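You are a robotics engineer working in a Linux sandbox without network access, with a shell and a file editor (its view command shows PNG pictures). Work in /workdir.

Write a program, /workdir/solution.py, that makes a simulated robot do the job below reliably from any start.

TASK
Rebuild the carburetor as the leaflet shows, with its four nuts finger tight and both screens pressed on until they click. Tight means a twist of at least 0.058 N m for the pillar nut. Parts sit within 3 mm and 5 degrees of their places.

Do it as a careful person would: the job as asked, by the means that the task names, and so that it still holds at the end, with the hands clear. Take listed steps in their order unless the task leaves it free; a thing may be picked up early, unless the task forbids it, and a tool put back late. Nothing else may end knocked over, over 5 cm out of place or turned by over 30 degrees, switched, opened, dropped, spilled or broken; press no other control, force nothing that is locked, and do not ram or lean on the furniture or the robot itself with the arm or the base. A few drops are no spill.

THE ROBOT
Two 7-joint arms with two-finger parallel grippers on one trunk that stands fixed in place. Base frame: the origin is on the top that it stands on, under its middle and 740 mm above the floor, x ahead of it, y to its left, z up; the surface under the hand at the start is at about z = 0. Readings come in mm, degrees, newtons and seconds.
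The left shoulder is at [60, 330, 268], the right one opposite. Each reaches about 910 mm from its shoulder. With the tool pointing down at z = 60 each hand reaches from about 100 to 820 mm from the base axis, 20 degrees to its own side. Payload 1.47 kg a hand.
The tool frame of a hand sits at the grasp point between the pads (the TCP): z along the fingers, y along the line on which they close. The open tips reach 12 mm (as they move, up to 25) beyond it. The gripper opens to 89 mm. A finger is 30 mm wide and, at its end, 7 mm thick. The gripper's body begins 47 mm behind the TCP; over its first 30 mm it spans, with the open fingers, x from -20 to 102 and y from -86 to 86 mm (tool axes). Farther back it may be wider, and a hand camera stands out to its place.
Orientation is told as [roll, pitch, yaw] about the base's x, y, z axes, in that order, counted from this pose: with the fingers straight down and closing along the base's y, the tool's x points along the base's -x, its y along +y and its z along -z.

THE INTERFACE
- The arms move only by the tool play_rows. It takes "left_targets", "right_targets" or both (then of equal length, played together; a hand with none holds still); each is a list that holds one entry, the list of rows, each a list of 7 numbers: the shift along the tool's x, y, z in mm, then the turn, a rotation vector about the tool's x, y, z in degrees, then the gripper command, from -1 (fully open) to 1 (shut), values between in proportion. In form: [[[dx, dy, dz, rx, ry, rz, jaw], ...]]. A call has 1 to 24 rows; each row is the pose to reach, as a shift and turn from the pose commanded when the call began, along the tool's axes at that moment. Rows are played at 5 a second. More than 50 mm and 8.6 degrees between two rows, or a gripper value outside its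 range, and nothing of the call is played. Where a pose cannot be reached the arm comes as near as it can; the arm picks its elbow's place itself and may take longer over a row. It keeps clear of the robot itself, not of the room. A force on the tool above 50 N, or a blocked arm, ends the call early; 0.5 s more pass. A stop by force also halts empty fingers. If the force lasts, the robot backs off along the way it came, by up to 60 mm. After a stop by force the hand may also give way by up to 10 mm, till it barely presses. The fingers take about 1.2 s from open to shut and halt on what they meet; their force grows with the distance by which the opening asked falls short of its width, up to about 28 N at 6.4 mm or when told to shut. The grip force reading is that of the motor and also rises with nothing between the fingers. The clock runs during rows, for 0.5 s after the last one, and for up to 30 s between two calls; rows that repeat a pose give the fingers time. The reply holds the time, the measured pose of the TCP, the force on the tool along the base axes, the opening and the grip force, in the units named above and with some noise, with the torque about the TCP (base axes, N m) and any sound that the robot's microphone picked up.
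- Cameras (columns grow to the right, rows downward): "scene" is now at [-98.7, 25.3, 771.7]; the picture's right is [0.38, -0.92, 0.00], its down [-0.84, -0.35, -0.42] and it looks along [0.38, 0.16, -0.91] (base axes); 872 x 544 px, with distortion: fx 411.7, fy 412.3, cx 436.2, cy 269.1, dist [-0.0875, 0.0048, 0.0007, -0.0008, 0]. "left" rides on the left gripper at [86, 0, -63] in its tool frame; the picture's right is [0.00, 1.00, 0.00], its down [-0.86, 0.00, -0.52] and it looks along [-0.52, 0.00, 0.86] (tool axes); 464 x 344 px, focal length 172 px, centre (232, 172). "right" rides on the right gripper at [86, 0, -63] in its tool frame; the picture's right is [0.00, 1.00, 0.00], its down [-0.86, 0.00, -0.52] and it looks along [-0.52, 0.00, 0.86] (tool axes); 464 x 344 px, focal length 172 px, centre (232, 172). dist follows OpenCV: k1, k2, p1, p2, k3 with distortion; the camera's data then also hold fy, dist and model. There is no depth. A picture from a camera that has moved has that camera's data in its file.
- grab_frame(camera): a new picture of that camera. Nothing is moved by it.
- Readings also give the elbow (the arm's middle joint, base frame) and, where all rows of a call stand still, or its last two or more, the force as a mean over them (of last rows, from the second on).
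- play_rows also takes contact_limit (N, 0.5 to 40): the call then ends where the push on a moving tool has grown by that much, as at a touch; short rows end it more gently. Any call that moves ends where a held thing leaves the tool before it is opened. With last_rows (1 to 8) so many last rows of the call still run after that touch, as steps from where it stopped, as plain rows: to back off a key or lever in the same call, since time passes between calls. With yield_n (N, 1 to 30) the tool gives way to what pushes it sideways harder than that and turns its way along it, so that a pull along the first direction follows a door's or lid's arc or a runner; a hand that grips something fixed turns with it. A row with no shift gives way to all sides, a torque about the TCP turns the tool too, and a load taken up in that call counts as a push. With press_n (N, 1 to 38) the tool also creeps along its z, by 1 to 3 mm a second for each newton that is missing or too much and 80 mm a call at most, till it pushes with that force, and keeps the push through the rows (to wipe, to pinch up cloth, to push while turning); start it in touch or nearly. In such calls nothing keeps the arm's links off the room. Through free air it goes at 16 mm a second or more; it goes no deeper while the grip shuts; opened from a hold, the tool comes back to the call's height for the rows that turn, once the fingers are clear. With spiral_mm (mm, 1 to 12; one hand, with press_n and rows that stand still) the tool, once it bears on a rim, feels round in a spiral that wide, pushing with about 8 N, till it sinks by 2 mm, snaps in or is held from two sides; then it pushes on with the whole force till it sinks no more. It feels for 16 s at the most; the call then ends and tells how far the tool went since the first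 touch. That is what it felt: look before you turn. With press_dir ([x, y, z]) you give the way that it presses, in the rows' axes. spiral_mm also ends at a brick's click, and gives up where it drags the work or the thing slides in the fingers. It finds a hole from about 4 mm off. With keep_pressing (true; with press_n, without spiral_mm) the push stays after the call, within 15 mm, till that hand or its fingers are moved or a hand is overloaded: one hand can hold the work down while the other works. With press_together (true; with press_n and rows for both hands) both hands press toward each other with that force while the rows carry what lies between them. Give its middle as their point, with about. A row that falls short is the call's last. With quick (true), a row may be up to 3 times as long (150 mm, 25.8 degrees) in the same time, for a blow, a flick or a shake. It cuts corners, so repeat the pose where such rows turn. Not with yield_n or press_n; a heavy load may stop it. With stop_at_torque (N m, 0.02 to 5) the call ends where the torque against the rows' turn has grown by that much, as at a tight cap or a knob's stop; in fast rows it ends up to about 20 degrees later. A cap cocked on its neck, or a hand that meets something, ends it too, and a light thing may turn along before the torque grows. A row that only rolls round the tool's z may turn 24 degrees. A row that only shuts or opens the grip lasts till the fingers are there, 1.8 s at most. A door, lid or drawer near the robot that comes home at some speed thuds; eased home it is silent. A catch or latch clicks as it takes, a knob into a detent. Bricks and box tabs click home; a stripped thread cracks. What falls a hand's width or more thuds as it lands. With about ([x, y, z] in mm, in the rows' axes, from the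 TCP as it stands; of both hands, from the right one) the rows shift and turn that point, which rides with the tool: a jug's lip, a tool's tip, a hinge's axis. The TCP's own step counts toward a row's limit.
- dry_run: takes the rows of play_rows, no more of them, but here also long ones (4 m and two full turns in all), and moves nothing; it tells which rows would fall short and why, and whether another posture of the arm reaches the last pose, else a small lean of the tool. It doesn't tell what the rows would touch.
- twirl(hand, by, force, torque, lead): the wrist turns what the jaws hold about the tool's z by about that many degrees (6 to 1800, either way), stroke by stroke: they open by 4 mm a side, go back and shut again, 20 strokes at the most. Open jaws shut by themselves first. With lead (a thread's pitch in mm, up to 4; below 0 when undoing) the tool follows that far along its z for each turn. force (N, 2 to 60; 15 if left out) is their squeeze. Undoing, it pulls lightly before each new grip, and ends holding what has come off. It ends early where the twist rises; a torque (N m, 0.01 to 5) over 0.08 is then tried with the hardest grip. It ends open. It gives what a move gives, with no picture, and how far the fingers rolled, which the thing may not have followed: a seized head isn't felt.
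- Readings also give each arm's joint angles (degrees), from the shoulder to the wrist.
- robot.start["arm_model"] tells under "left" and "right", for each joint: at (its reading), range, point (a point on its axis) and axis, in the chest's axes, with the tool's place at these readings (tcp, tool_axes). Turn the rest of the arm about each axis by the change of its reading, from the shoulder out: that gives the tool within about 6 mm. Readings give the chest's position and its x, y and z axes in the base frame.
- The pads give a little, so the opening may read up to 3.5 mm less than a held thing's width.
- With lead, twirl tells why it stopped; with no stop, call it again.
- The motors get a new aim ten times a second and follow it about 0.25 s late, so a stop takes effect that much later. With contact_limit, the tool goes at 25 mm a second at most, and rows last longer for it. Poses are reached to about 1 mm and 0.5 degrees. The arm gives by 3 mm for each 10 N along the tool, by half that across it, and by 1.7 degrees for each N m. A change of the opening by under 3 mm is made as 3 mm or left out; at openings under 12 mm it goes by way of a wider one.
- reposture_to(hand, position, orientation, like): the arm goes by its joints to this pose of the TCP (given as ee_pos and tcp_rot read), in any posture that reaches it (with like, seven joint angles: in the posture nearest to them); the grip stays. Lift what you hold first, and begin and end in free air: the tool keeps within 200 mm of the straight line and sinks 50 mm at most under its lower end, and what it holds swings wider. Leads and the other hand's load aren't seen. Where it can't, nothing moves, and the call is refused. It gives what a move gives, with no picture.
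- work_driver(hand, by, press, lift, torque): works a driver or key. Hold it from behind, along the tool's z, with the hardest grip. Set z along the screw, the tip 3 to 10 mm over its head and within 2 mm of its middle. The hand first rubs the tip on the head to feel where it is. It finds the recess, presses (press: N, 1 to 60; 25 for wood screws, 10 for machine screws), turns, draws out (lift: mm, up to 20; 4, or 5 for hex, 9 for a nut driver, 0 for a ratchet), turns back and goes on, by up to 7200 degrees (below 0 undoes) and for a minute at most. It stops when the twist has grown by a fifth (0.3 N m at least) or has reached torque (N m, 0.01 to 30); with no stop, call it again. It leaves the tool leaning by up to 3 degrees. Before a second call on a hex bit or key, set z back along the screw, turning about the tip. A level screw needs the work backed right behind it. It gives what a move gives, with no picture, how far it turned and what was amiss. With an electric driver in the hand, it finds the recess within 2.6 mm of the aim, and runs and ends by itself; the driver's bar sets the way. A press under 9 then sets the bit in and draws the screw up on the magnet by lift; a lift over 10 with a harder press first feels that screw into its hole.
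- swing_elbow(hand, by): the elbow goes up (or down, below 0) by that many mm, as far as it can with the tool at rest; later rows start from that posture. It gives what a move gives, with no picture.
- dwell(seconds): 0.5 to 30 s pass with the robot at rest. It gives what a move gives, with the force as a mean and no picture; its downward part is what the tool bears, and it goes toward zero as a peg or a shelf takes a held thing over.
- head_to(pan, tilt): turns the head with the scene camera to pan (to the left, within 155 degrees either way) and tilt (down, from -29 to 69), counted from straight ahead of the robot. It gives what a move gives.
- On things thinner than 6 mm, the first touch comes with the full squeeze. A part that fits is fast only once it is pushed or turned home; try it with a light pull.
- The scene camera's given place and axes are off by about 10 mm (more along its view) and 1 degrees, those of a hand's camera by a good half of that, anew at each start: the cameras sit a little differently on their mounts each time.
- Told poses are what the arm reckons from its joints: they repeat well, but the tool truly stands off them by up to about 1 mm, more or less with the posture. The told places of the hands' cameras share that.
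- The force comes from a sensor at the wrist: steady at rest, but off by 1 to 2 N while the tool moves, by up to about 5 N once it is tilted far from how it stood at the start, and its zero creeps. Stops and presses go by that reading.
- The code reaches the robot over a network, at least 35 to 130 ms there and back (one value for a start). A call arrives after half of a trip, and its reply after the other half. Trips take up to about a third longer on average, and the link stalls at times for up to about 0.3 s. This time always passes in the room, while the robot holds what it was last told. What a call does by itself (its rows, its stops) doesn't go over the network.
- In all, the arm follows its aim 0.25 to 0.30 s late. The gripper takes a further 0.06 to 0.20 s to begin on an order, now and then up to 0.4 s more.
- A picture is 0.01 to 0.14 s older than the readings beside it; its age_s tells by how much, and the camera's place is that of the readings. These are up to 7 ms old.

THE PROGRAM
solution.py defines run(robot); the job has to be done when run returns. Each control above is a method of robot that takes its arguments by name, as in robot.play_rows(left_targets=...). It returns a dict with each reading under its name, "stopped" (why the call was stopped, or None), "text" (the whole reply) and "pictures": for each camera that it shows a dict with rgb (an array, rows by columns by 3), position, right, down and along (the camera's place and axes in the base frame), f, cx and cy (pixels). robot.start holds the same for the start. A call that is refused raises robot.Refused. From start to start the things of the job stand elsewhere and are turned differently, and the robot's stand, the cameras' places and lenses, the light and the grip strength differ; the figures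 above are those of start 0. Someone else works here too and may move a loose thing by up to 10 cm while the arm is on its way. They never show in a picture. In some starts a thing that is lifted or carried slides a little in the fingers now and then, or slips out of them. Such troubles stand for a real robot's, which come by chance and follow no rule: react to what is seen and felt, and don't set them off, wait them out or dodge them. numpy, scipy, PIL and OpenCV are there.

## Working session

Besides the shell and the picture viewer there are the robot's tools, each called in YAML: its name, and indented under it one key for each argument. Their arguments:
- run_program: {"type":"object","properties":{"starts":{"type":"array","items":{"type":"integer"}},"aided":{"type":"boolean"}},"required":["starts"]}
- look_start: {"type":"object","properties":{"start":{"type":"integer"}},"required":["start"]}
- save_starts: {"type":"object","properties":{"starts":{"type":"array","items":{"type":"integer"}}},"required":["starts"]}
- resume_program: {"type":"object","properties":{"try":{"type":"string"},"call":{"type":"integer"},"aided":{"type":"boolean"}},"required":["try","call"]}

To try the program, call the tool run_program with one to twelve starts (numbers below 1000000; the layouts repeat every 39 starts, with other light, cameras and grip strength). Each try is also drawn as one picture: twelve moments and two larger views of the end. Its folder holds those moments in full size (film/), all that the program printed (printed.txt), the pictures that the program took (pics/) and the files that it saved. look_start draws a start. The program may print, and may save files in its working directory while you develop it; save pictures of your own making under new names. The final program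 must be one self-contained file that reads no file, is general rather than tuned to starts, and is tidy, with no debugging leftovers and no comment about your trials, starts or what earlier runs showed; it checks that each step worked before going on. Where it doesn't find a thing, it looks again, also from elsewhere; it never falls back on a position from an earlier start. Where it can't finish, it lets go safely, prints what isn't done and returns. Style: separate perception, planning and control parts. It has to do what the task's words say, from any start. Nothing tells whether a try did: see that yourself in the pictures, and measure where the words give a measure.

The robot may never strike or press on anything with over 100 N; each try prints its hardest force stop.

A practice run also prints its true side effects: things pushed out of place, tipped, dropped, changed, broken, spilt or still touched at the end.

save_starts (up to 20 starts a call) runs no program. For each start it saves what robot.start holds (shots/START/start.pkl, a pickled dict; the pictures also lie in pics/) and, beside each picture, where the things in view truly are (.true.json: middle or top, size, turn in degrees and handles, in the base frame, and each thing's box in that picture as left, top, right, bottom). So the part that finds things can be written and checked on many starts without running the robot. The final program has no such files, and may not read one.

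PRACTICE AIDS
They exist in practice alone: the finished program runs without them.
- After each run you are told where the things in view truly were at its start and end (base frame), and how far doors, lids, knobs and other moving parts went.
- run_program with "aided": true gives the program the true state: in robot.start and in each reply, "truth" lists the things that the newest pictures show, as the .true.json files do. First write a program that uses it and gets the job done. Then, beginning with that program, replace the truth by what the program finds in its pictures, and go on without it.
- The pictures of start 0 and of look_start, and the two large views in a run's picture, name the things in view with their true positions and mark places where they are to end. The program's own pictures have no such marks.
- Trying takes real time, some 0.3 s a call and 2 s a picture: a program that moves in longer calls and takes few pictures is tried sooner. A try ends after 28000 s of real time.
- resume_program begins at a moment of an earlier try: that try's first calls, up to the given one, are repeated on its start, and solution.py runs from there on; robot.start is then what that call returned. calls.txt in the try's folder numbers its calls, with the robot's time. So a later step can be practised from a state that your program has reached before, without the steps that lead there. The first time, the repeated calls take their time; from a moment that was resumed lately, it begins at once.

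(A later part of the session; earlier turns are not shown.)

```bash
cd /workdir/dev; cat p4_plan.py
```

```text
# ======================================================================================
# Planning
# ======================================================================================

def about_z(a):
    c, s, o = np.cos(a), np.sin(a), np.zeros_like(a)
    return np.stack([c, -s, o, s, c, o, o, o, o + 1], -1).reshape(*np.shape(a), 3, 3)


def about_y(a):
    c, s, o = np.cos(a), np.sin(a), np.zeros_like(a)
    return np.stack([c, o, s, o, o + 1, o, -s, o, c], -1).reshape(*np.shape(a), 3, 3)


def strain(margin, ample, least):
    """A cost that is 0 where a margin is ample, 1 where it is least and endless below that."""
    return np.where(margin < least, np.inf, (np.maximum(ample - margin, 0) / (ample - least)) ** 2)


class Chain:
    """The kinematics of a seven-joint arm whose joint axes are upright and level by turns."""

    def __init__(self, model, chest):
        points, axes = np.array(model["point"], float), unit(np.array(model["axis"], float))
        tool = pose_of(model["tcp"], np.array(model["tool_axes"]).T)
        for k in reversed(range(7)):
            undo = shift(*points[k]) @ turn(*(-model["at"][k] * axes[k])) @ shift(*-points[k])
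            points[k:], axes[k:], tool = carry(undo, points[k:]), axes[k:] @ undo[:3, :3].T, undo @ tool
        self.limits, self.signs = np.array(model["range"], float), np.sign(axes.sum(1))
        self.shoulder, self.tool_axes = points[0] + chest, tool[:3, :3]
        self.upper, self.fore, self.hand = points[3] - points[0], points[4] - points[3], tool[:3, 3] - points[4]

    def bones(self, postures):
        """The elbow, the forearm's knee, the wrist and the flange for each posture."""
        q = np.radians(postures * self.signs).T
        upper = about_z(q[0]) @ about_y(q[1]) @ about_z(q[2])
        fore = upper @ about_y(q[3])
        hand = fore @ about_z(q[4]) @ about_y(q[5])
        elbow = self.shoulder + upper @ self.upper
        wrist = elbow + fore @ self.fore
        return elbow, elbow + fore @ (self.fore * [1, 0, 0.3]), wrist, wrist + hand @ (self.hand * [1, 0, 0.2])

    def postures(self, pose):
        """Joint angles that bring the tool to a pose, for many angles of the last joint."""
        last = np.radians(np.arange(-171.0, 172, 3))
        hand = pose[:3, :3] @ self.tool_axes.T @ about_z(-last)
        to_wrist = pose[:3, 3] - hand @ self.hand - self.shoulder
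        upper, fore = np.linalg.norm(self.upper), np.linalg.norm(self.fore)
        found = []
        with np.errstate(invalid="ignore", divide="ignore"):
            bend = np.arccos(((to_wrist ** 2).sum(1) - upper ** 2 - fore ** 2) / (2 * upper * fore))
            bend += np.arctan2(*self.upper[::2]) - np.arctan2(*self.fore[::2])
            way, way_in_fore = unit(to_wrist), unit(self.upper @ about_y(bend) + self.fore)
            hinge = hand[:, :, 1]
            along = (way * hinge).sum(1, keepdims=True)
            first = unit(way - along * hinge)
            cosine = way_in_fore[:, 2:] / np.sqrt(1 - along ** 2)
            for side in (1, -1):
                z = cosine * first + side * np.sqrt(1 - cosine ** 2) * np.cross(hinge, first)
                y = unit(np.cross(z, way)) * np.sign(way_in_fore[:, :1])
                forearm = np.stack([np.cross(y, z), y, z], -1)
                u, w = forearm @ about_y(-bend), np.swapaxes(forearm, 1, 2) @ hand
                s = np.where(u[:, 2, 0] < 0, 1, -1)
                found.append(np.c_[np.arctan2(s * u[:, 1, 2], s * u[:, 0, 2]), s * np.arccos(u[:, 2, 2]),
                                   np.arctan2(s * u[:, 2, 1], -s * u[:, 2, 0]), bend,
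                                   np.arctan2(-w[:, 0, 1], w[:, 1, 1]), np.arctan2(-w[:, 2, 0], w[:, 2, 2]), last])
        found = np.degrees(np.vstack(found)) * self.signs
        return found[((found > self.limits[:, 0]) & (found < self.limits[:, 1])).all(1)]

    def awkwardness(self, postures):
        """A cost for joints near their limits, an outstretched arm and an elbow that hangs sideways."""
        elbow, _, wrist, _ = self.bones(postures)
        margins = np.minimum(postures - self.limits[:, 0], self.limits[:, 1] - postures)
        cost = 2 * strain(margins, np.array([20, 15, 15, 13, 15, 15, 30]), 3.5).sum(1)
        cost += 3 * strain(postures[:, 3], 55, 28) + 3 * strain(-np.abs(postures[:, 4]), -50, -100)
        normal = unit(np.cross(elbow - self.shoulder, wrist - self.shoulder))
        sag = np.degrees(np.arcsin(np.abs(normal[:, 2])))
        return np.where(elbow[:, 2] < self.shoulder[2] + 20, np.inf, cost + 4 * strain(-sag, 0, -45))

    def bearing(self, pose):
        return np.degrees(np.arctan2(*(pose[:2, 3] - self.shoulder[:2])[::-1]))

    def radius(self, pose):
        return np.linalg.norm(pose[:2, 3] - self.shoulder[:2])

    def place(self, radius, bearing, z):
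        return np.r_[self.shoulder[:2] + carry(turn(z=bearing), (radius, 0, 0))[:2], z]


class Room:
    """Where things are, and what the arms must keep clear of."""

    def __init__(self, chains, body):
        pole = [Drum(52, 0, 60), Box((-60, -27, 0), (30, 27, 340)), Box((-160, -35, 300), (10, 35, 850))]
        column = [Drum(64, 0, 15), Drum(54, 0, 200), Drum(62, 200, 330)]
        self.pole = Thing(Shape(pole), np.eye(4))
        self.columns = {chain: Thing(Shape(column), shift(*chain.shoulder[:2])) for chain in chains}
        self.idle_arms = {chain: Thing(Shape([Drum(128, 205, 620)]), shift(*chain.shoulder[:2])) for chain in chains}
        self.body = Thing(BODY_BLOCK, body)
        wall, next_station = Box((385, -2000, 0), (500, 2000, 1000)), Box((-90, -1400, 0), (400, -560, 190))
        self.bench = Thing(Shape([wall, next_station, Box((-90, -620, 0), (400, -415, 75))]), raised(body, -DECK))
        self.leaflet = Thing(Shape([Box((0, -330, 0), (60, 330, 320))]), body @ shift(222, -35, -DECK) @ LEAFLET_LEAN)
        self.things = []

    def screens(self):
        """Boxes that hide what lies behind them, each with the way into its frame."""
        return [(inverse(self.body.pose), Box((-52, -74, -DECK), (92, 74, -3))),
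                (np.eye(4), Box((-40, -25, 0), (28, 25, 330))),
                *((inverse(column.pose), Box((-45, -45, 0), (45, 45, 300))) for column in self.columns.values())]

    def is_bench(self, points):
        """Which level places a loose part may lie on."""
        local, places = carry(inverse(self.body.pose), points), points * [1, 1, 0] + [0, 0, 10]
        free = (local[..., 1] > -405) & (local[..., 0] < 360) & (points[..., 0] > 15)
        free &= (np.abs(local[..., 0] - 18) > 69) | (np.abs(local[..., 1]) > 89)
        free &= (local[..., 0] < 235) | (np.abs(carry(inverse(self.leaflet.pose), places)[..., 1]) > 205)
        for thing in [self.pole, *self.columns.values()]:
            free &= thing.distance(places) > 6
        return free

    def bench_cells(self, middle, reach):
        """Places spread over the bench within a reach, or two, of a middle, at the height of a small part."""
        cells = Chart(middle - reach, middle + reach, 25).points(25).reshape(-1, 3)
        return cells[self.is_bench(cells) & (np.abs(cells[:, :2] - middle) <= reach).all(1)]

    def robot_itself(self, chain):
        return [self.pole, *self.columns.values(), *(idle for c, idle in self.idle_arms.items() if c is not chain)]

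    def hand_cost(self, chain, poses, skin, ample=14.0, least=0.3, leave_out=None):
        """For each pose of a hand with that skin, a cost for the things that it comes near."""
        points = carry(poses, skin)
        cost = np.where(points[..., 2].min(1) < max(least, 0.6), np.inf, 0.0)
        itself = self.robot_itself(chain)
        for thing in [*itself, self.body, self.bench, self.leaflet, *self.things]:
            near = (thing.distance(poses[:, :3, 3]) < 165 + ample) & (cost < np.inf)
            if near.any() and thing is not leave_out:
                local = carry(inverse(thing.pose), points[near])
                near_points = np.linalg.norm(local, axis=-1) < thing.shape.span + ample + 8
                room = np.full(near_points.shape, np.inf)
                for solid in thing.shape.solids:
                    room[near_points] = solid.distance(local[near_points])
                    cost[near] += 3 * strain(room.min(1) - 8 * (thing in itself), ample, least)
        return cost

    def arm_cost(self, chain, postures, pose):
        """For each posture, a cost for what the arm's links come near, its own shoulder included."""
        bones = np.array(chain.bones(postures))
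        points = np.concatenate([bones[:-1] + share * np.diff(bones, axis=0) for share in (0.25, 0.5, 0.75, 1)])
        others = [thing for thing in self.robot_itself(chain) if thing is not self.columns[chain]]
        room = np.min([thing.distance(points) for thing in [*others, self.body, self.bench, self.leaflet]], axis=(0, 1))
        room = np.minimum(room, points[..., 2].min(0) - 25)
        housing = chain.shoulder + about_z(np.radians(postures[:, 0] * chain.signs[0])) @ [0, 78 * chain.signs[0], 0]
        balls = [(bones[2], 50), (bones[3], 42), (carry(pose, (0, 0, -110)), 55), (carry(pose, (80, 0, -80)), 30)]
        own = [self.columns[chain].distance(middle) - radius for middle, radius in balls[:2]]
        own += [np.linalg.norm(middle - housing, axis=1) - 52 - radius for middle, radius in balls]
        return 3 * strain(room, 110, 55) + 3 * strain(np.min(own, axis=0), 35, 2)

    def best_posture(self, chain, pose):
        """The best posture for a pose and its cost, which is endless if there is none."""
        postures = chain.postures(pose)
        cost = chain.awkwardness(postures)
        postures, cost = postures[cost < np.inf], cost[cost < np.inf]
        if not len(postures):
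            return None, np.inf
        cost += self.arm_cost(chain, postures, pose)
        return postures[cost.argmin()], cost.min()


def effort(a, b, pitch, angle):
    """How many steps of that length or angle lead from one pose to another."""
    return max(np.linalg.norm(b[:3, 3] - a[:3, 3]) / pitch, np.linalg.norm(rotation_vector(b @ inverse(a))) / angle)


TALLEST_PART = 52.0


def plan_way(room, chain, start, posture, goal, goal_posture, skin, low=False):
    """Poses that swing round the arm's foot to a goal and rise where something is in the way.

    The hand turns the way that its last joint allows. A low way stays near the bench for as long as it can.
    """
    sweep = wrap(chain.bearing(goal) - chain.bearing(start))
    swing = sweep - chain.signs[6] * (goal_posture[6] - posture[6])
    swing += wrap(heading(goal) - heading(start) - swing)
    unswung, radii, heights = turn(z=-swing) @ goal, (chain.radius(start), chain.radius(goal)), (start[2, 3], goal[2, 3])
    best = np.inf, None

    def height(share):
        from_top = share if heights[0] > heights[1] else 1 - share
        return min(heights) + (not low) * np.ptp(heights) * (1 - from_top ** 2)

    for detour, bulge in enumerate((0, 70, -70, 140, -140)):
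        if best[0] <= 2 + detour:
            break
        length = np.hypot(abs(radii[1] - radii[0]) + 2 * abs(bulge), np.radians(sweep) * max(radii))
        shares = np.linspace(0, 1, 2 + int(max(length / 22, abs(swing) / 15, effort(start, unswung, np.inf, 12))))
        way = np.array([pose_of(
            chain.place(np.interp(s, (0, 1), radii) + bulge * np.sin(np.pi * s), chain.bearing(start) + s * sweep, height(s)),
            (turn(z=s * swing) @ between(start, unswung, s))[:3, :3]) for s in shares])
        way[:, 2, 3] += np.maximum(TALLEST_PART + 6 - carry(way, skin)[..., 2].min(1), 0)
        blocked = np.arange(len(way))
        while len(blocked) and way[:, 2, 3].max() < 400:
            blocked = blocked[room.hand_cost(chain, way[blocked], skin, 15, 14) == np.inf]
            way[blocked, 2, 3] += 18
        ticks = np.arange(len(way))
        way[:, 2, 3] = (way[:, 2, 3] - 35 * np.maximum(np.abs(ticks - ticks[:, None]) - 1, 0)).max(1)
        cost = max(min(room.best_posture(chain, pose)[1], 30) for pose in way[::2])
        cost += 50 * len(blocked) + detour + max(way[:, 2, 3].max() - max(*heights, 220), 0) / 40
        best = min(best, (cost, way), key=lambda pair: pair[0])
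    return [*best[1], goal]


def thinned(way, count):
    return [way[k] for k in np.unique(np.linspace(0, len(way) - 1, count).round().astype(int))]


LOOKING_GAP = 30.0


def viewpoint(room, chain, pose):
    """The posture in which the hand can look from a pose, or None."""
    posture, cost = room.best_posture(chain, pose)
    return posture if cost < 2 and room.hand_cost(chain, pose[None], hand_skin(LOOKING_GAP), 40, 16)[0] < np.inf else None


def plan_calibration(room, chain):
    """Poses, with their postures, that show the body to a hand's camera from well apart."""
    middle, stops = room.body.pose @ shift(20), []
    for swing, along, aside, height in ((-120, -30, 0, 72), (-60, -10, 50, 95), (0, -40, -50, 80),
                                        (60, 10, -20, 110), (120, -35, 45, 75)):
        pose = hand_at(*middle[:2, 3], DECK + height, chain.bearing(middle) + swing) @ shift(along, aside)
        for outward in (0, 20, -20, 40, -40):
            moved = nudged(pose, np.r_[outward * unit(middle[:2, 3] - chain.shoulder[:2]), 0, 0, 0, 0])
            posture = viewpoint(room, chain, moved)
            if posture is not None:
                stops.append((moved, posture))
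                break
    return stops


def plan_survey(room, chains, view, cells, need, height=185.0, most=28):
    """For each arm, poses and postures that together show the cells with the needed pixels a square mm."""
    low, high = cells.min(0) - 60, cells.max(0) + 61
    places = [(x, y) for x in np.arange(max(low[0], 140), high[0], 60) for y in np.arange(low[1], high[1], 60)]
    poses = [hand_at(x, y, height, yaw) for x, y in places for yaw in range(0, 360, 45)]
    walls = [room.body, room.pole, *room.columns.values()]
    gains = np.zeros((len(poses), len(cells)), np.float32)
    for pose, gain in zip(poses, gains):
        camera = pose @ CAMERA_MOUNT
        points, way = carry(inverse(camera), cells), unit(camera[:3, 3] - cells)
        uv = view.pixels(points)
        seen = np.flatnonzero(((uv > 25) & (uv < view.size - 25)).all(1) & (way[:, 2] > 0.66))
        rays = (cells[seen] + way[seen] * np.array([15, 40, 70, 100, 130, 170])[:, None, None]).reshape(-1, 3)
        seen = seen[np.min([wall.distance(rays) for wall in walls], axis=0).reshape(6, -1).min(0) > 3]
        gain[seen] = np.minimum(view.focal[0] ** 2 * (camera[2, 3] - cells[seen, 2]) / points[seen, 2] ** 3, 0.6)
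    need, tours, worth = np.full(len(cells), need, np.float32), {chain: [] for chain in chains}, None
    while sum(map(len, tours.values())) < most:
        if worth is None:
            worth = np.minimum(gains, need).sum(1)
        k = worth.argmax()
        if worth[k] < max(0.3, 0.004 * len(cells)):
            break
        for chain in sorted(chains, key=lambda c: np.linalg.norm(poses[k][:2, 3] - c.shoulder[:2])):
            posture = viewpoint(room, chain, poses[k])
            if posture is not None and abs(posture[6]) < 140:
                tours[chain].append((poses[k], posture))
                need, worth = np.maximum(need - gains[k], 0), None
                break
        gains[k] = 0
        if worth is not None:
            worth[k] = 0
    return tours


def in_short_order(stops, pose, posture):
    """The stops in an order that wastes little travel."""
    def length(order):
        way = [(pose, posture), *order]
        return sum(max(apart(a, b) / ROW_SHIFT, abs(p[6] - q[6]) / ROW_TURN) for (a, p), (b, q) in zip(way, way[1:]))

    while True:
        turned = [stops[:i] + stops[i:j][::-1] + stops[j:] for j in range(len(stops) + 1) for i in range(j - 1)]
        best = min(turned, key=length, default=stops)
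        if length(best) > length(stops) - 0.1:
            return stops
        stops = best


@dataclass(frozen=True)
class Hold:
    """How a kind of part is held. Heights count from its foot."""
    width: float          # between the pads
    zone: tuple           # the heights between which the pads can bear on it
    tips: float           # the height of the fingertips when it is held from above
    yaws: tuple = tuple(range(0, 360, 15))
    floor: float = 0.0    # the fingertips must stay above this
    along: float = 0.0
    squeeze: float = 99.0


HOLDS = {CHOKE: Hold(37.5, (1, 25), 13),
         BOOSTER: Hold(37.5, (1, 23), 12, (0, 15, 30, 150, 165, 180, 195, 210, 330, 345)),
         EMULSION: Hold(10, (34, 48), 32),
         JET: Hold(8, (15, 28), 16),
         FLOAT: Hold(28, (3, 27), 15, (0, 180)),
         SPRING: Hold(15, (1, 20), 10.5),
         PLUNGER: Hold(10.6, (26, 36), 26.5, floor=12),
         COVER: Hold(22, (7, 23), 9, (0, 180), floor=6, along=21),
         TRUMPET: Hold(48.5, (33, 36), 22, floor=5),
         NUT: Hold(12, (5, 46), 35, tuple(range(0, 360, 60))),
         SCREEN: Hold(56, (1, 11), 2.5, squeeze=3)}
SPARE_GAP = 13.0


@dataclass(frozen=True, eq=False)
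class Seat:
    """Where a part goes on the body. The heights are those of its foot."""
    kind: Kind
    at: tuple
    home: float
    enters: float = 0.0   # where it meets the rim, or the studs
    hover: float = STUD_TOP + 9

    @property
    def let_go(self):
        """The height at which the hand lets go: at home, or where the fingertips come near the body."""
        return max(self.home, 1.5 - HOLDS[self.kind].tips)

    def pose(self, body, z):
        return body @ shift(*self.at, z)


BELL_TOP = COVER_THICK + 36
STEPS = [[Seat(CHOKE, at, -51) for at in BARRELS],
         [Seat(BOOSTER, at, -25) for at in BARRELS],
         [Seat(EMULSION, at, -49) for at in MAIN_WELLS],
         [Seat(JET, at, -29) for at in IDLE_WELLS],
         [Seat(FLOAT, CHAMBER, -35)],
         [Seat(SPRING, PUMP_WELL, -44)],
         [Seat(PLUNGER, PUMP_WELL, -24)],
         [Seat(COVER, (0, 0), 0, STUD_TOP, STUD_TOP + 14)],
         [Seat(TRUMPET, at, COVER_THICK, STUD_TOP, 33) for at in BARRELS],
         [Seat(NUT, at, COVER_THICK + FLANGE_THICK, STUD_TOP, 40) for at in STUDS],
         [Seat(SCREEN, at, BELL_TOP - 8, BELL_TOP, 66) for at in BARRELS]]


@dataclass(eq=False)
class Transfer:
    """One way to take a part from where it is to a goal."""
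    cost: float
    chain: Chain
    part: Thing
    hold: Hold
    grip: np.ndarray      # the tool's pose in the part's frame
    pick_posture: np.ndarray
    goal: np.ndarray      # the part's pose at the end
    goal_posture: np.ndarray


def grips_from_above(hold):
    """Poses of the tool in a part's frame, each with a cost."""
    return [(hand_at(hold.along, 0, hold.tips + tip_reach(hold.width), yaw), 0.0) for yaw in hold.yaws]


def slanted_grips(hold, yaws, slants, rests):
    """Grips that lean round the closing axis and keep the fingertips off the bench in each resting pose."""
    line = np.arange(hold.zone[0], hold.zone[1] + 0.1, 0.5)
    across, up = (grid.ravel() for grid in np.meshgrid(np.arange(-20, 20.1, 1), np.arange(-8, hold.zone[1] + 14, 1)))
    grips = []
    for yaw in yaws:
        for slant in slants:
            axes = hand_at(hold.along, 0, 0, yaw) @ turn(y=slant)
            tips = carry(shift(hold.along) @ turn(z=yaw), np.c_[across, 0 * up, up])
            corners = tips + np.array([-15.5, 15.5])[:, None, None] * axes[:3, 0]
            clear = (corners[..., 2].min(0) > hold.floor + 1.5) | (hold.floor == 0)
            for rest in rests:
                clear &= (carry(rest, corners)[..., 2].min(0) > 1.4) & ((rest @ axes)[2, 2] < -0.3)
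            on_pad = (np.c_[0 * line + hold.along, 0 * line, line] - tips[:, None]) @ axes[:3, :3]
            bears = (np.abs(on_pad[..., 0]) < 14) & (on_pad[..., 2] < -1) & (on_pad[..., 2] > -24)
            length = bears.sum(1) / 2
            margin = np.minimum(15 - np.abs(on_pad[..., 0]), -on_pad[..., 2]).max(1)
            cost = 2 * strain(length, min(10, np.ptp(line)), 1.5) + 2 * strain(margin, 7, 1.2) + abs(slant) / 40
            cost = np.where(clear, cost - up / 100 + np.abs(across) / 100, np.inf)
            for side in (across < -6, np.abs(across) <= 6, across > 6):
                k = np.where(side, cost, np.inf).argmin()
                if side[k] and cost[k] < np.inf:
                    grips.append((pose_of(tips[k], axes[:3, :3]) @ shift(z=-tip_reach(hold.width)), cost[k] + 0.5))
    return grips


def plan_transfers(room, chains, part, hold, grips, goals, most=24):
    """The ways to take a part to one of some poses, best first. chains gives a cost for the use of each arm."""
    skin, known, found = hand_skin(hold.width + SPARE_GAP), {}, []

    def reach(chain, pose, back):
        key = chain, (pose.round(2) + 0.0).tobytes()
        if key not in known:
            posture, cost = room.best_posture(chain, pose)
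            if cost < np.inf:
                corridor = np.array([pose @ shift(z=-d) for d in (0, back / 2, back)])
                cost += room.hand_cost(chain, corridor, skin, leave_out=part).max()
            if cost < np.inf:
                cost += room.best_posture(chain, corridor[-1])[1] / 2
            known[key] = posture, cost
        return known[key]

    for chain, extra in chains.items():
        picks = [(grip, cost, *reach(chain, part.pose @ grip, 80)) for grip, cost in grips]
        for grip, grip_cost, posture, cost in sorted(picks, key=lambda pick: pick[1] + pick[3])[:most]:
            for goal, goal_cost in goals if cost < np.inf else ():
                end_posture, end_cost = reach(chain, goal @ grip, 40)
                if end_cost < np.inf:
                    total = extra + grip_cost + cost + goal_cost + end_cost + abs(end_posture[6] - posture[6]) / 240
                    found.append(Transfer(total, chain, part, hold, grip, posture, goal, end_posture))
    return sorted(found, key=lambda transfer: transfer.cost)


def free_spots(room, part, near, count=4):
    """Open places on the bench, each with a cost, where a part can be put down and taken again from above."""
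    cells = room.bench_cells(room.body.pose[:2, 3] + (0, 20), np.array([210, 380])) * [1, 1, 0] + [0, 0, 5]
    others = [room.body, room.pole, room.leaflet, room.bench, *(thing for thing in room.things if thing is not part)]
    free = np.min([thing.distance(cells) - 45 * (thing.kind is None) for thing in others], axis=0) - part.shape.radius
    radii = np.array([np.linalg.norm(cells[:, :2] - chain.shoulder[:2], axis=1) for chain in room.columns])
    cost = 4 * strain(free, 45, 4) + 3 * strain(radii.min(0), 290, 230) + 3 * strain(-radii.min(0), -560, -660)
    cost += np.linalg.norm(cells[:, :2] - near, axis=1) / 200
    spots = []
    while len(spots) < count and cost.min() < np.inf:
        k = cost.argmin()
        spots.append((shift(*cells[k, :2]), cost[k]))
        cost[np.linalg.norm(cells - cells[k], axis=1) < 90] = np.inf
    return spots


def plan_move_aside(room, chains, part):
    """The ways to take an upright part that can't be had from above to an open spot."""
    hold = HOLDS[part.kind]
    grips = slanted_grips(hold, hold.yaws, (0, 15, -15, 28, -28, 40, -40), [np.eye(4)])
    goals = [(spot @ turn(z=yaw) @ shift(-hold.along), cost)
             for spot, cost in free_spots(room, part, part.pose[:2, 3]) for yaw in range(0, 360, 45)]
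    return plan_transfers(room, chains, part, hold, grips, goals, 8)
```

```bash
cd /workdir/dev; cat p5_arm.py p6_job.py
```

```text
# ======================================================================================
# Control
# ======================================================================================

ROW_SHIFT, ROW_TURN, ROWS_A_CALL = 48.0, 7.4, 24


class Setback(Exception):
    """A step did not work as it should."""


class Lost(Setback):
    """A part is no longer where it was thought to be."""

    def __init__(self, part, near, what):
        super().__init__(f"the {part.kind.name} {what}")
        self.part, self.near = part, np.array(near[:2])


@dataclass
class Load:
    """A part between the fingers."""
    part: Thing
    pose: np.ndarray      # in the tool frame
    width: float


class Arm:
    """One arm with its gripper and its camera."""

    def __init__(self, robot, side):
        self.robot, self.side = robot, side
        self.chain = Chain(robot.start["arm_model"][side], np.array(robot.start["chest position"], float))
        self.mount, self.white, self.load = CAMERA_MOUNT, np.zeros(3), None
        self.read(robot.start)
        self.jaw = 1 - 2 * min(self.gap / FULL_GAP, 1.0)

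    def read(self, reply):
        reading = {name: np.array(reply[f"{self.side}_{name}"], float)
                   for name in ("ee_pos", "tcp_rot", "ft_force", "ft_torque", "finger_gap", "joint angles")}
        axes = Rotation.from_euler("xyz", reading["tcp_rot"], degrees=True).as_matrix()
        self.pose = pose_of(reading["ee_pos"], axes) @ HAND_DOWN
        self.force, self.torque = reading["ft_force"], reading["ft_torque"]
        self.gap, self.posture = float(reading["finger_gap"]), reading["joint angles"]
        return reply

    def rows(self, poses):
        steps = [inverse(self.pose) @ pose for pose in poses]
        return {f"{self.side}_targets": [[[*map(float, np.r_[step[:3, 3], rotation_vector(step)]), float(self.jaw)]
                                          for step in steps]]}

    def play(self, poses, **options):
        reply = self.read(self.robot.play_rows(**self.rows(poses), **options))
        if self.load and (self.gap < self.load.width - 5 or "left the tool" in (reply["stopped"] or "")):
            part, self.load = self.load.part, None
            raise Lost(part, self.pose[:3, 3], "slipped out of the fingers")
        return reply

    def skin(self, gap=None):
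        """Points all over the hand, at any opening up to the given one, and over what it holds."""
        skin = hand_skin(round(self.gap))
        if gap is not None:
            skin = np.vstack([skin, hand_skin(round(gap))])
        return np.vstack([skin, carry(self.load.pose, self.load.part.shape.bounds.skin(12))]) if self.load else skin

    def follow(self, corners, pace=1.0, gap=None, **options):
        """Moves through corner poses, easing in and out. Returns why it was stopped, if it was."""
        if gap is not None:
            self.jaw = 1 - 2 * min(gap / FULL_GAP, 1.0)
        corners = [self.pose, *corners]
        marks = np.cumsum([0] + [effort(a, b, ROW_SHIFT * pace, ROW_TURN) + 1e-6 for a, b in zip(corners, corners[1:])])
        calls = int(np.ceil(marks[-1] / (ROWS_A_CALL - 4)))
        count = int(np.ceil(marks[-1] / calls)) + (3 if marks[-1] > 0.3 else 1)
        strides = np.minimum(np.minimum((np.arange(count) + 1) / 2, ((count - np.arange(count)) / 3) ** 2), 1)
        for call in range(calls):
            at = marks[-1] * (call + np.cumsum(strides) / strides.sum()) / calls
            legs = np.clip(np.searchsorted(marks, at) - 1, 0, len(corners) - 2)
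            poses = [between(corners[k], corners[k + 1], (s - marks[k]) / (marks[k + 1] - marks[k]))
                     for k, s in zip(legs, at)]
            if effort(self.pose, poses[0], ROW_SHIFT, ROW_TURN) > 1:
                raise Setback(f"the {self.side} arm fell short on its way")
            stopped = self.play(poses, **options)["stopped"]
            if stopped:
                return stopped
        return None

    def move(self, *corners, within=3.0, **options):
        """Moves through free air to the last of some poses."""
        for way in (corners, corners[-1:]):
            stopped = self.follow(way, **options)
            if stopped:
                raise Setback(f"the {self.side} arm was stopped: {stopped}")
            miss = effort(self.pose, corners[-1], within, max(0.5, within / 3))
            if miss < 1:
                return
            if effort(self.pose, corners[-1], 40, 15) > 1:
                break
        if effort(self.pose, corners[-1], max(within, 2.0), 2.0) > 1:
            raise Setback(f"the {self.side} arm fell short of its aim")

    def set_gap(self, gap):
        self.jaw = 1 - 2 * np.clip(gap / FULL_GAP, 0, 1)
        self.play([self.pose])

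    def let_go(self, spare=9.0):
        width, self.load = self.load.width, None
        self.set_gap(width + spare)

    def feel(self, *corners, limit=4.0, pace=0.04):
        """Moves slowly through some poses. Returns whether a touch ended it."""
        return self.follow(corners, pace, contact_limit=limit) is not None

    def press(self, force, seconds=0.4, **options):
        return self.play([self.pose] * round(5 * seconds), press_n=force, **options)

    def twirl(self, by, torque):
        """Turns a nut clockwise. Returns whether the twist rose to that torque."""
        self.load = None
        reply = self.read(self.robot.twirl(hand=self.side, by=by, force=15, torque=torque, lead=1.0))
        self.jaw = 1 - 2 * self.gap / FULL_GAP
        note("  twirl", reply["text"][reply["text"].find("fingers rolled"):].replace("\n", " | ")[:200])
        return "rose to the torque" in (reply["stopped"] or "")

    def reposture(self, pose, posture):
        angles = Rotation.from_matrix((pose @ HAND_DOWN)[:3, :3]).as_euler("xyz", degrees=True)
        try:
            reply = self.robot.reposture_to(hand=self.side, position=pose[:3, 3].tolist(), orientation=angles.tolist(),
                                            like=posture.tolist())
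        except self.robot.Refused:
            return False
        return not self.read(reply)["stopped"]

    def reaches(self, *poses):
        try:
            text = self.robot.dry_run(**self.rows(poses))["text"]
        except self.robot.Refused:
            return False
        if "every row is in reach" not in text:
            note("  dry run:", text.replace("\n", " | ")[:230])
        return "every row is in reach" in text

    def look(self, screens=()):
        picture = self.robot.grab_frame(camera=self.side)["pictures"][self.side]
        told = np.array([picture["right"], picture["down"], picture["along"]], float).T
        tool = pose_of(self.pose[:3, 3], Rotation.from_matrix(told @ CAMERA_MOUNT[:3, :3].T).as_matrix())
        view = View(picture, tool @ self.mount, tool, self.gap)
        view.white, view.screens = self.white, [*view.screens, *screens]
        return view


class Crew:
    """Moves the two arms about the room, one at a time, and looks for things with their cameras."""

    def __init__(self, robot):
        self.robot, self.working = robot, None
        self.arms = [Arm(robot, side) for side in ("left", "right")]
        self.room = Room([arm.chain for arm in self.arms], self.find_body())
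        self.hands = []

    def find_body(self):
        """The body's rough pose, from the first pictures or else from others of the head."""
        def spot(picture):
            axes = np.array([picture["right"], picture["down"], picture["along"]], float).T
            return spot_body(View(picture, pose_of(picture["position"], axes)))

        spots = [spot(picture) for picture in self.robot.start["pictures"].values()]
        for pan in (0, 35, -35, 70):
            if max(score for _, score in spots) > 0.75:
                break
            self.robot.head_to(pan=pan, tilt=60)
            spots.append(spot(self.robot.grab_frame(camera="scene")["pictures"]["scene"]))
        pose, score = max(spots, key=lambda spot: spot[1])
        if score < 0.55:
            raise Setback("the carburetor's body is nowhere to be seen")
        return shift(*pose[:2, 3], DECK) @ turn(z=heading(pose))

    def call(self, arm):
        """Makes room for an arm by parking the other one."""
        if self.working is not arm:
            self.park(*[other for other in self.arms if other is not arm])
            self.working = arm

    def park(self, arm):
        """Swings an arm out to its own side."""
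        bearing = 65 * np.sign(arm.chain.shoulder[1])
        yaw = bearing + np.clip(wrap(heading(arm.pose) - arm.chain.bearing(arm.pose)), -100, 100)
        pose = hand_at(*arm.chain.place(440, bearing, 320), yaw)
        posture, _ = self.room.best_posture(arm.chain, pose)
        arm.move(*plan_way(self.room, arm.chain, arm.pose, arm.posture, pose, posture, arm.skin()), within=30)

    def travel(self, arm, goal, posture, gap=None, within=3.0):
        self.call(arm)
        way = plan_way(self.room, arm.chain, arm.pose, arm.posture, goal, posture, arm.skin(gap), low=bool(arm.load))
        arm.move(*way, within=within, gap=gap, pace=0.6 if arm.load else 1.0)

    def look(self, arm):
        return arm.look(self.room.screens())

    def look_from(self, arm, stops):
        views = []
        for pose, posture in in_short_order(stops, arm.pose, arm.posture):
            try:
                self.travel(arm, pose, posture, LOOKING_GAP, within=15)
            except Setback as setback:
                note("view failed", setback, pose[:3, 3], heading(pose), arm.pose[:3, 3], arm.posture)
            views.append(self.look(arm))
        return views

    def plan_views(self, cells, need):
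        lens = View(self.robot.start["pictures"]["left"], np.eye(4))
        return plan_survey(self.room, [arm.chain for arm in self.hands], lens, cells, need)

    def survey(self):
        """Calibrates the hands' cameras on the body and finds all things round it."""
        room, views = self.room, []
        stops = {arm: plan_calibration(room, arm.chain) for arm in self.arms}
        self.hands = [arm for arm in self.arms if len(stops[arm]) >= 4]
        middle, reach = room.body.pose[:2, 3] + (30, 15), np.array([300, 410])
        tours = self.plan_views(room.bench_cells(middle, reach), 1.3)
        for arm in self.hands:
            close = self.look_from(arm, stops[arm])
            arm.mount, room.body.pose, fit = calibrate(close, room.body.pose)
            arm.white[:] = deck_white(close, room.body.pose)
            note("calibrated", arm.side, len(close), fit, room.body.pose[:2, 3], heading(room.body.pose), len(tours[arm.chain]))
            views += close + self.look_from(arm, tours[arm.chain])
        room.leaflet = Thing(LEAFLET, find_leaflet(views, room.body.pose))
        room.things = take_stock(views, middle - reach - 30, middle + reach + 30, room.is_bench,
                                 {kind: kind.count for kind in LARGE_KINDS + SMALL_KINDS})
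        note("found", len(room.things))

    def seek(self, kind, near):
        """Looks for one more part of a kind, in ever wider circles."""
        room, views = self.room, []
        for reach in (110, 260):
            tours = self.plan_views(room.bench_cells(near, reach), 1.1)
            for arm in sorted(self.hands, key=lambda arm: arm is not self.working):
                views += self.look_from(arm, tours[arm.chain])
            found = take_stock(views, near - reach - 40, near + reach + 40, room.is_bench, {kind: 1}, room.things)
            note("seek", kind.name, reach, len(views), [(t.pose[:2, 3], round(t.score, 2)) for t in found])
            if found:
                room.things += found
                return
        raise Setback(f"a {kind.name} is nowhere to be seen")


class Fitter:
    """Takes the parts one by one and fits them to the body."""

    def __init__(self, crew):
        self.crew, self.room = crew, crew.room
        self.fitted, self.last_seen = {}, {}
        self.cover_offset = np.eye(4)

    def fit(self, seat):
        """Fills a seat, starting afresh after each setback."""
        for _ in range(7):
            try:
                if self.try_to_fit(seat):
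                    return
            except Setback as setback:
                print(f"Setback: {setback}.")
                note("SETBACK", self.crew.working.pose[:3, 3], self.crew.working.gap)
                self.recover(setback)
        raise Setback(f"a {seat.kind.name} could not be fitted")

    def recover(self, setback):
        arm = self.crew.working
        if isinstance(setback, Lost):
            self.room.things = [thing for thing in self.room.things if thing is not setback.part]
            self.last_seen[setback.part.kind] = setback.near
        if arm.load:
            arm.follow([raised(arm.pose, 45)], pace=0.3)
            self.put_aside(arm)
        else:
            arm.follow([arm.pose @ shift(z=-35)], pace=0.3)

    def try_to_fit(self, seat):
        """Fits a part, or else makes one ready for it. Returns whether the seat is filled."""
        kind, hold, room = seat.kind, HOLDS[seat.kind], self.room
        if sum(thing.kind is kind for thing in room.things) < kind.count:
            self.crew.seek(kind, self.last_seen.get(kind, room.body.pose[:2, 3]))
        parts = [thing for thing in room.things if thing.kind is kind and thing not in self.fitted.values()]
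        end = seat.pose(room.body.pose, seat.let_go)
        goals = [(end @ turn(z=yaw), 0.0) for yaw in range(0, 360, kind.period if kind.period > 60 else 15)]
        transfers = [transfer for part in parts
                     for transfer in plan_transfers(room, self.arm_costs(), part, hold, grips_from_above(hold), goals)]
        transfer = self.first_workable([transfer for transfer in transfers if transfer.cost < 14])
        if not transfer:
            self.move_aside(parts[0])
            return False
        arm = self.pick(transfer)
        self.mount(arm, seat, transfer)
        return True

    def arm_costs(self):
        return {arm.chain: 1.5 * (arm is not self.crew.working) for arm in self.crew.hands}

    def arm_of(self, transfer):
        return next(arm for arm in self.crew.arms if arm.chain is transfer.chain)

    def first_workable(self, transfers):
        """The best of some transfers that a dry run bears out, or None."""
        failed = []
        for transfer in sorted(transfers, key=lambda transfer: transfer.cost):
            arm, grasp, end = self.arm_of(transfer), transfer.part.pose @ transfer.grip, transfer.goal @ transfer.grip
            if any(arm is other and effort(bad, pose, 5, 20) < 1 for other, bad in failed for pose in (grasp, end)):
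                continue
            self.crew.call(arm)
            skin, above = hand_skin(transfer.hold.width + SPARE_GAP), grasp @ shift(z=-40)
            there = thinned(plan_way(self.room, arm.chain, arm.pose, arm.posture, above, transfer.pick_posture, skin), 10)
            onward = thinned(plan_way(self.room, arm.chain, raised(grasp, 50), transfer.pick_posture, raised(end, 45),
                                      transfer.goal_posture, skin, low=True), 12)
            if arm.reaches(*there, grasp, *onward, end):
                note("PLAN", transfer.part.kind.name, transfer.part.pose[:2, 3].round(), arm.side, transfer.cost, "lean", round(lean(grasp)), "to", transfer.goal[:3, 3].round())
                return transfer
            failed.append((arm, end if arm.reaches(*there, grasp) else grasp))
            if len(failed) >= 8:
                break
        return None

    def pick(self, transfer):
        """Takes a part, and returns the arm that holds it."""
        arm, part, hold = self.arm_of(transfer), transfer.part, transfer.hold
        inside = tip_reach(hold.width) - carry(inverse(transfer.grip), part.shape.bounds.skin(99))[:, 2].min()

        def before(distance):
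            return part.pose @ transfer.grip @ shift(z=-distance)

        self.crew.travel(arm, before(inside + 14), transfer.pick_posture, hold.width + SPARE_GAP)
        pose = locate(self.crew.look(arm), part)
        if pose is None:
            raise Lost(part, part.pose[:3, 3], "isn't where it was")
        part.pose = pose
        arm.move(before(inside + 5), within=1.0)
        if arm.feel(before(0), pace=0.08) and effort(arm.pose, before(0), 3, 90) > 1:
            raise Lost(part, part.pose[:3, 3], "is blocked, or has been moved")
        held = inverse(arm.pose) @ part.pose
        held[1, 3] = 0
        arm.set_gap(hold.width - hold.squeeze)
        note(" gripped", arm.gap, LOG["reply"][arm.side + "_gripper_force"], arm.force)
        if not hold.width - 4.5 < arm.gap < hold.width + 2.5:
            arm.set_gap(hold.width + SPARE_GAP)
            raise Lost(part, part.pose[:3, 3], "didn't come between the fingers")
        self.room.things.remove(part)
        arm.load = Load(part, held, arm.gap)
        return arm

    def move_aside(self, part):
        """Takes a part from a cramped place to an open one."""
        transfer = self.first_workable(plan_move_aside(self.room, self.arm_costs(), part))
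        if not transfer:
            raise Setback(f"the {part.kind.name} can't be reached")
        self.put_down(self.pick(transfer), transfer.goal, transfer.goal_posture)

    def put_aside(self, arm):
        """Stands what a hand holds on an open spot."""
        grip = inverse(arm.load.pose)
        goals = [(self.room.best_posture(arm.chain, spot @ turn(z=yaw) @ grip), cost, spot @ turn(z=yaw))
                 for spot, cost in free_spots(self.room, arm.load.part, arm.pose[:2, 3]) for yaw in range(0, 360, 45)]
        (posture, _), _, goal = min(goals, key=lambda goal: goal[0][1] + goal[1])
        self.put_down(arm, goal, posture)

    def put_down(self, arm, goal, posture):
        part, end = arm.load.part, goal @ inverse(arm.load.pose)
        self.crew.travel(arm, raised(end, 12), posture)
        arm.feel(raised(end, -4), limit=3)
        part.pose = shift(*(arm.pose @ arm.load.pose)[:2, 3] - goal[:2, 3]) @ goal
        note(" put down", (arm.pose @ arm.load.pose)[:3, 3] - goal[:3, 3], arm.force)
        arm.let_go(SPARE_GAP)
        self.room.things.append(part)
        arm.move(arm.pose @ shift(z=-45), pace=0.4)

    def sight_body(self, view):
        """The body's pose as this hand sees it, by the cover once that is on."""
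        covered = any(seat.kind is COVER for seat in self.fitted)
        shape, offset = (COVER.shape, self.cover_offset) if covered else (BODY, np.eye(4))
        pose = refine([view], shape, self.room.body.pose @ offset, (1.5, 1.5, 0.5, 0, 0, 0.3))
        note(" site", (pose @ inverse(offset))[:3, 3] - self.room.body.pose[:3, 3], support([view], shape, pose)[0])
        return pose @ inverse(offset)

    def mount(self, arm, seat, transfer):
        kind, part, body = seat.kind, arm.load.part, self.room.body.pose
        spin, load = inverse(seat.pose(body, seat.let_go)) @ transfer.goal, arm.load

        def aim(z):
            return seat.pose(body, z) @ spin @ inverse(load.pose)

        def height():
            return (inverse(body) @ arm.pose @ load.pose)[2, 3]

        self.crew.travel(arm, aim(seat.hover) @ shift(-95 * (kind is COVER)), transfer.goal_posture)
        view = self.crew.look(arm)
        seen, score = locate_in_hand(view, kind.shape, load.pose, kind.period > 60)
        note(" held", seen[:3, 3] - load.pose[:3, 3], rotation_vector(seen @ inverse(load.pose)), score, arm.gap)
        LOG["views"][-1].update(kind=kind.name, held=load.pose, role="hover")
        load.pose = seen
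        view.screens.append((inverse(view.tool @ load.pose), part.shape.bounds))
        body = self.sight_body(view)
        arm.move(aim(seat.hover), aim(seat.enters + 5), within=0.4, pace=0.5)
        touched = arm.feel(aim(seat.let_go - 2 * (seat.let_go == seat.home)), limit=5)
        note(" lowered", touched, (inverse(seat.pose(body, 0)) @ arm.pose @ load.pose)[:3, 3], arm.force)
        if kind is NUT:
            self.screw_down(arm, seat, aim, height())
        elif kind is SCREEN:
            self.press_on(arm, seat, aim)
        else:
            if height() > max(seat.let_go + 2, seat.enters - 6):
                reply = arm.press(8, spiral_mm=3)
                note(" spiral", (inverse(seat.pose(body, 0)) @ arm.pose @ load.pose)[:3, 3], reply["stopped"])
            if height() > max(seat.let_go + 2, seat.enters - 6):
                raise Setback(f"the {kind.name} doesn't go in")
            arm.let_go()
        arm.move(raised(arm.pose, 42), pace=0.5)
        view = self.crew.look(arm)
        LOG["views"][-1].update(kind=kind.name, seat=seat.pose(body, seat.home) @ spin, role="after")
        if kind is COVER:
            self.cover_offset = inverse(body) @ refine([view], COVER.shape, body, (1, 1, 0.2, 0, 0, 0.5))
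            note(" cover offset", self.cover_offset[:3, 3], heading(self.cover_offset))
        part.pose = seat.pose(self.room.body.pose, seat.home) @ spin
        self.room.things.append(part)
        self.fitted[seat] = part

    def screw_down(self, arm, seat, aim, start):
        for call in range(1, 7):
            if arm.twirl(720, 0.1):
                return
            arm.move(aim(max(seat.home, start - 1.67 * call)), within=0.7)
        raise Setback("a pillar nut doesn't get tight")

    def press_on(self, arm, seat, aim):
        arm.let_go()
        arm.move(raised(arm.pose, 18), pace=0.3)
        self.crew.look(arm)
        arm.set_gap(46)
        arm.feel(raised(arm.pose, -25), limit=3)
        for force in (10, 18, 28):
            reply = arm.press(force, 1.6)
            note(" press", force, arm.pose[2, 3] + 0 - tip_reach(arm.gap) - DECK, arm.force, [l for l in reply["text"].split("\n") if "sound" in l or "click" in l])
            if "click" in reply["text"]:
                break


def run(robot):
    crew = Crew(robot)
    crew.survey()
    work(Fitter(crew))


def work(fitter):
    for seat in [seat for step in STEPS for seat in step][len(fitter.fitted):]:
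        note("checkpoint", fitter)
        fitter.fit(seat)
```

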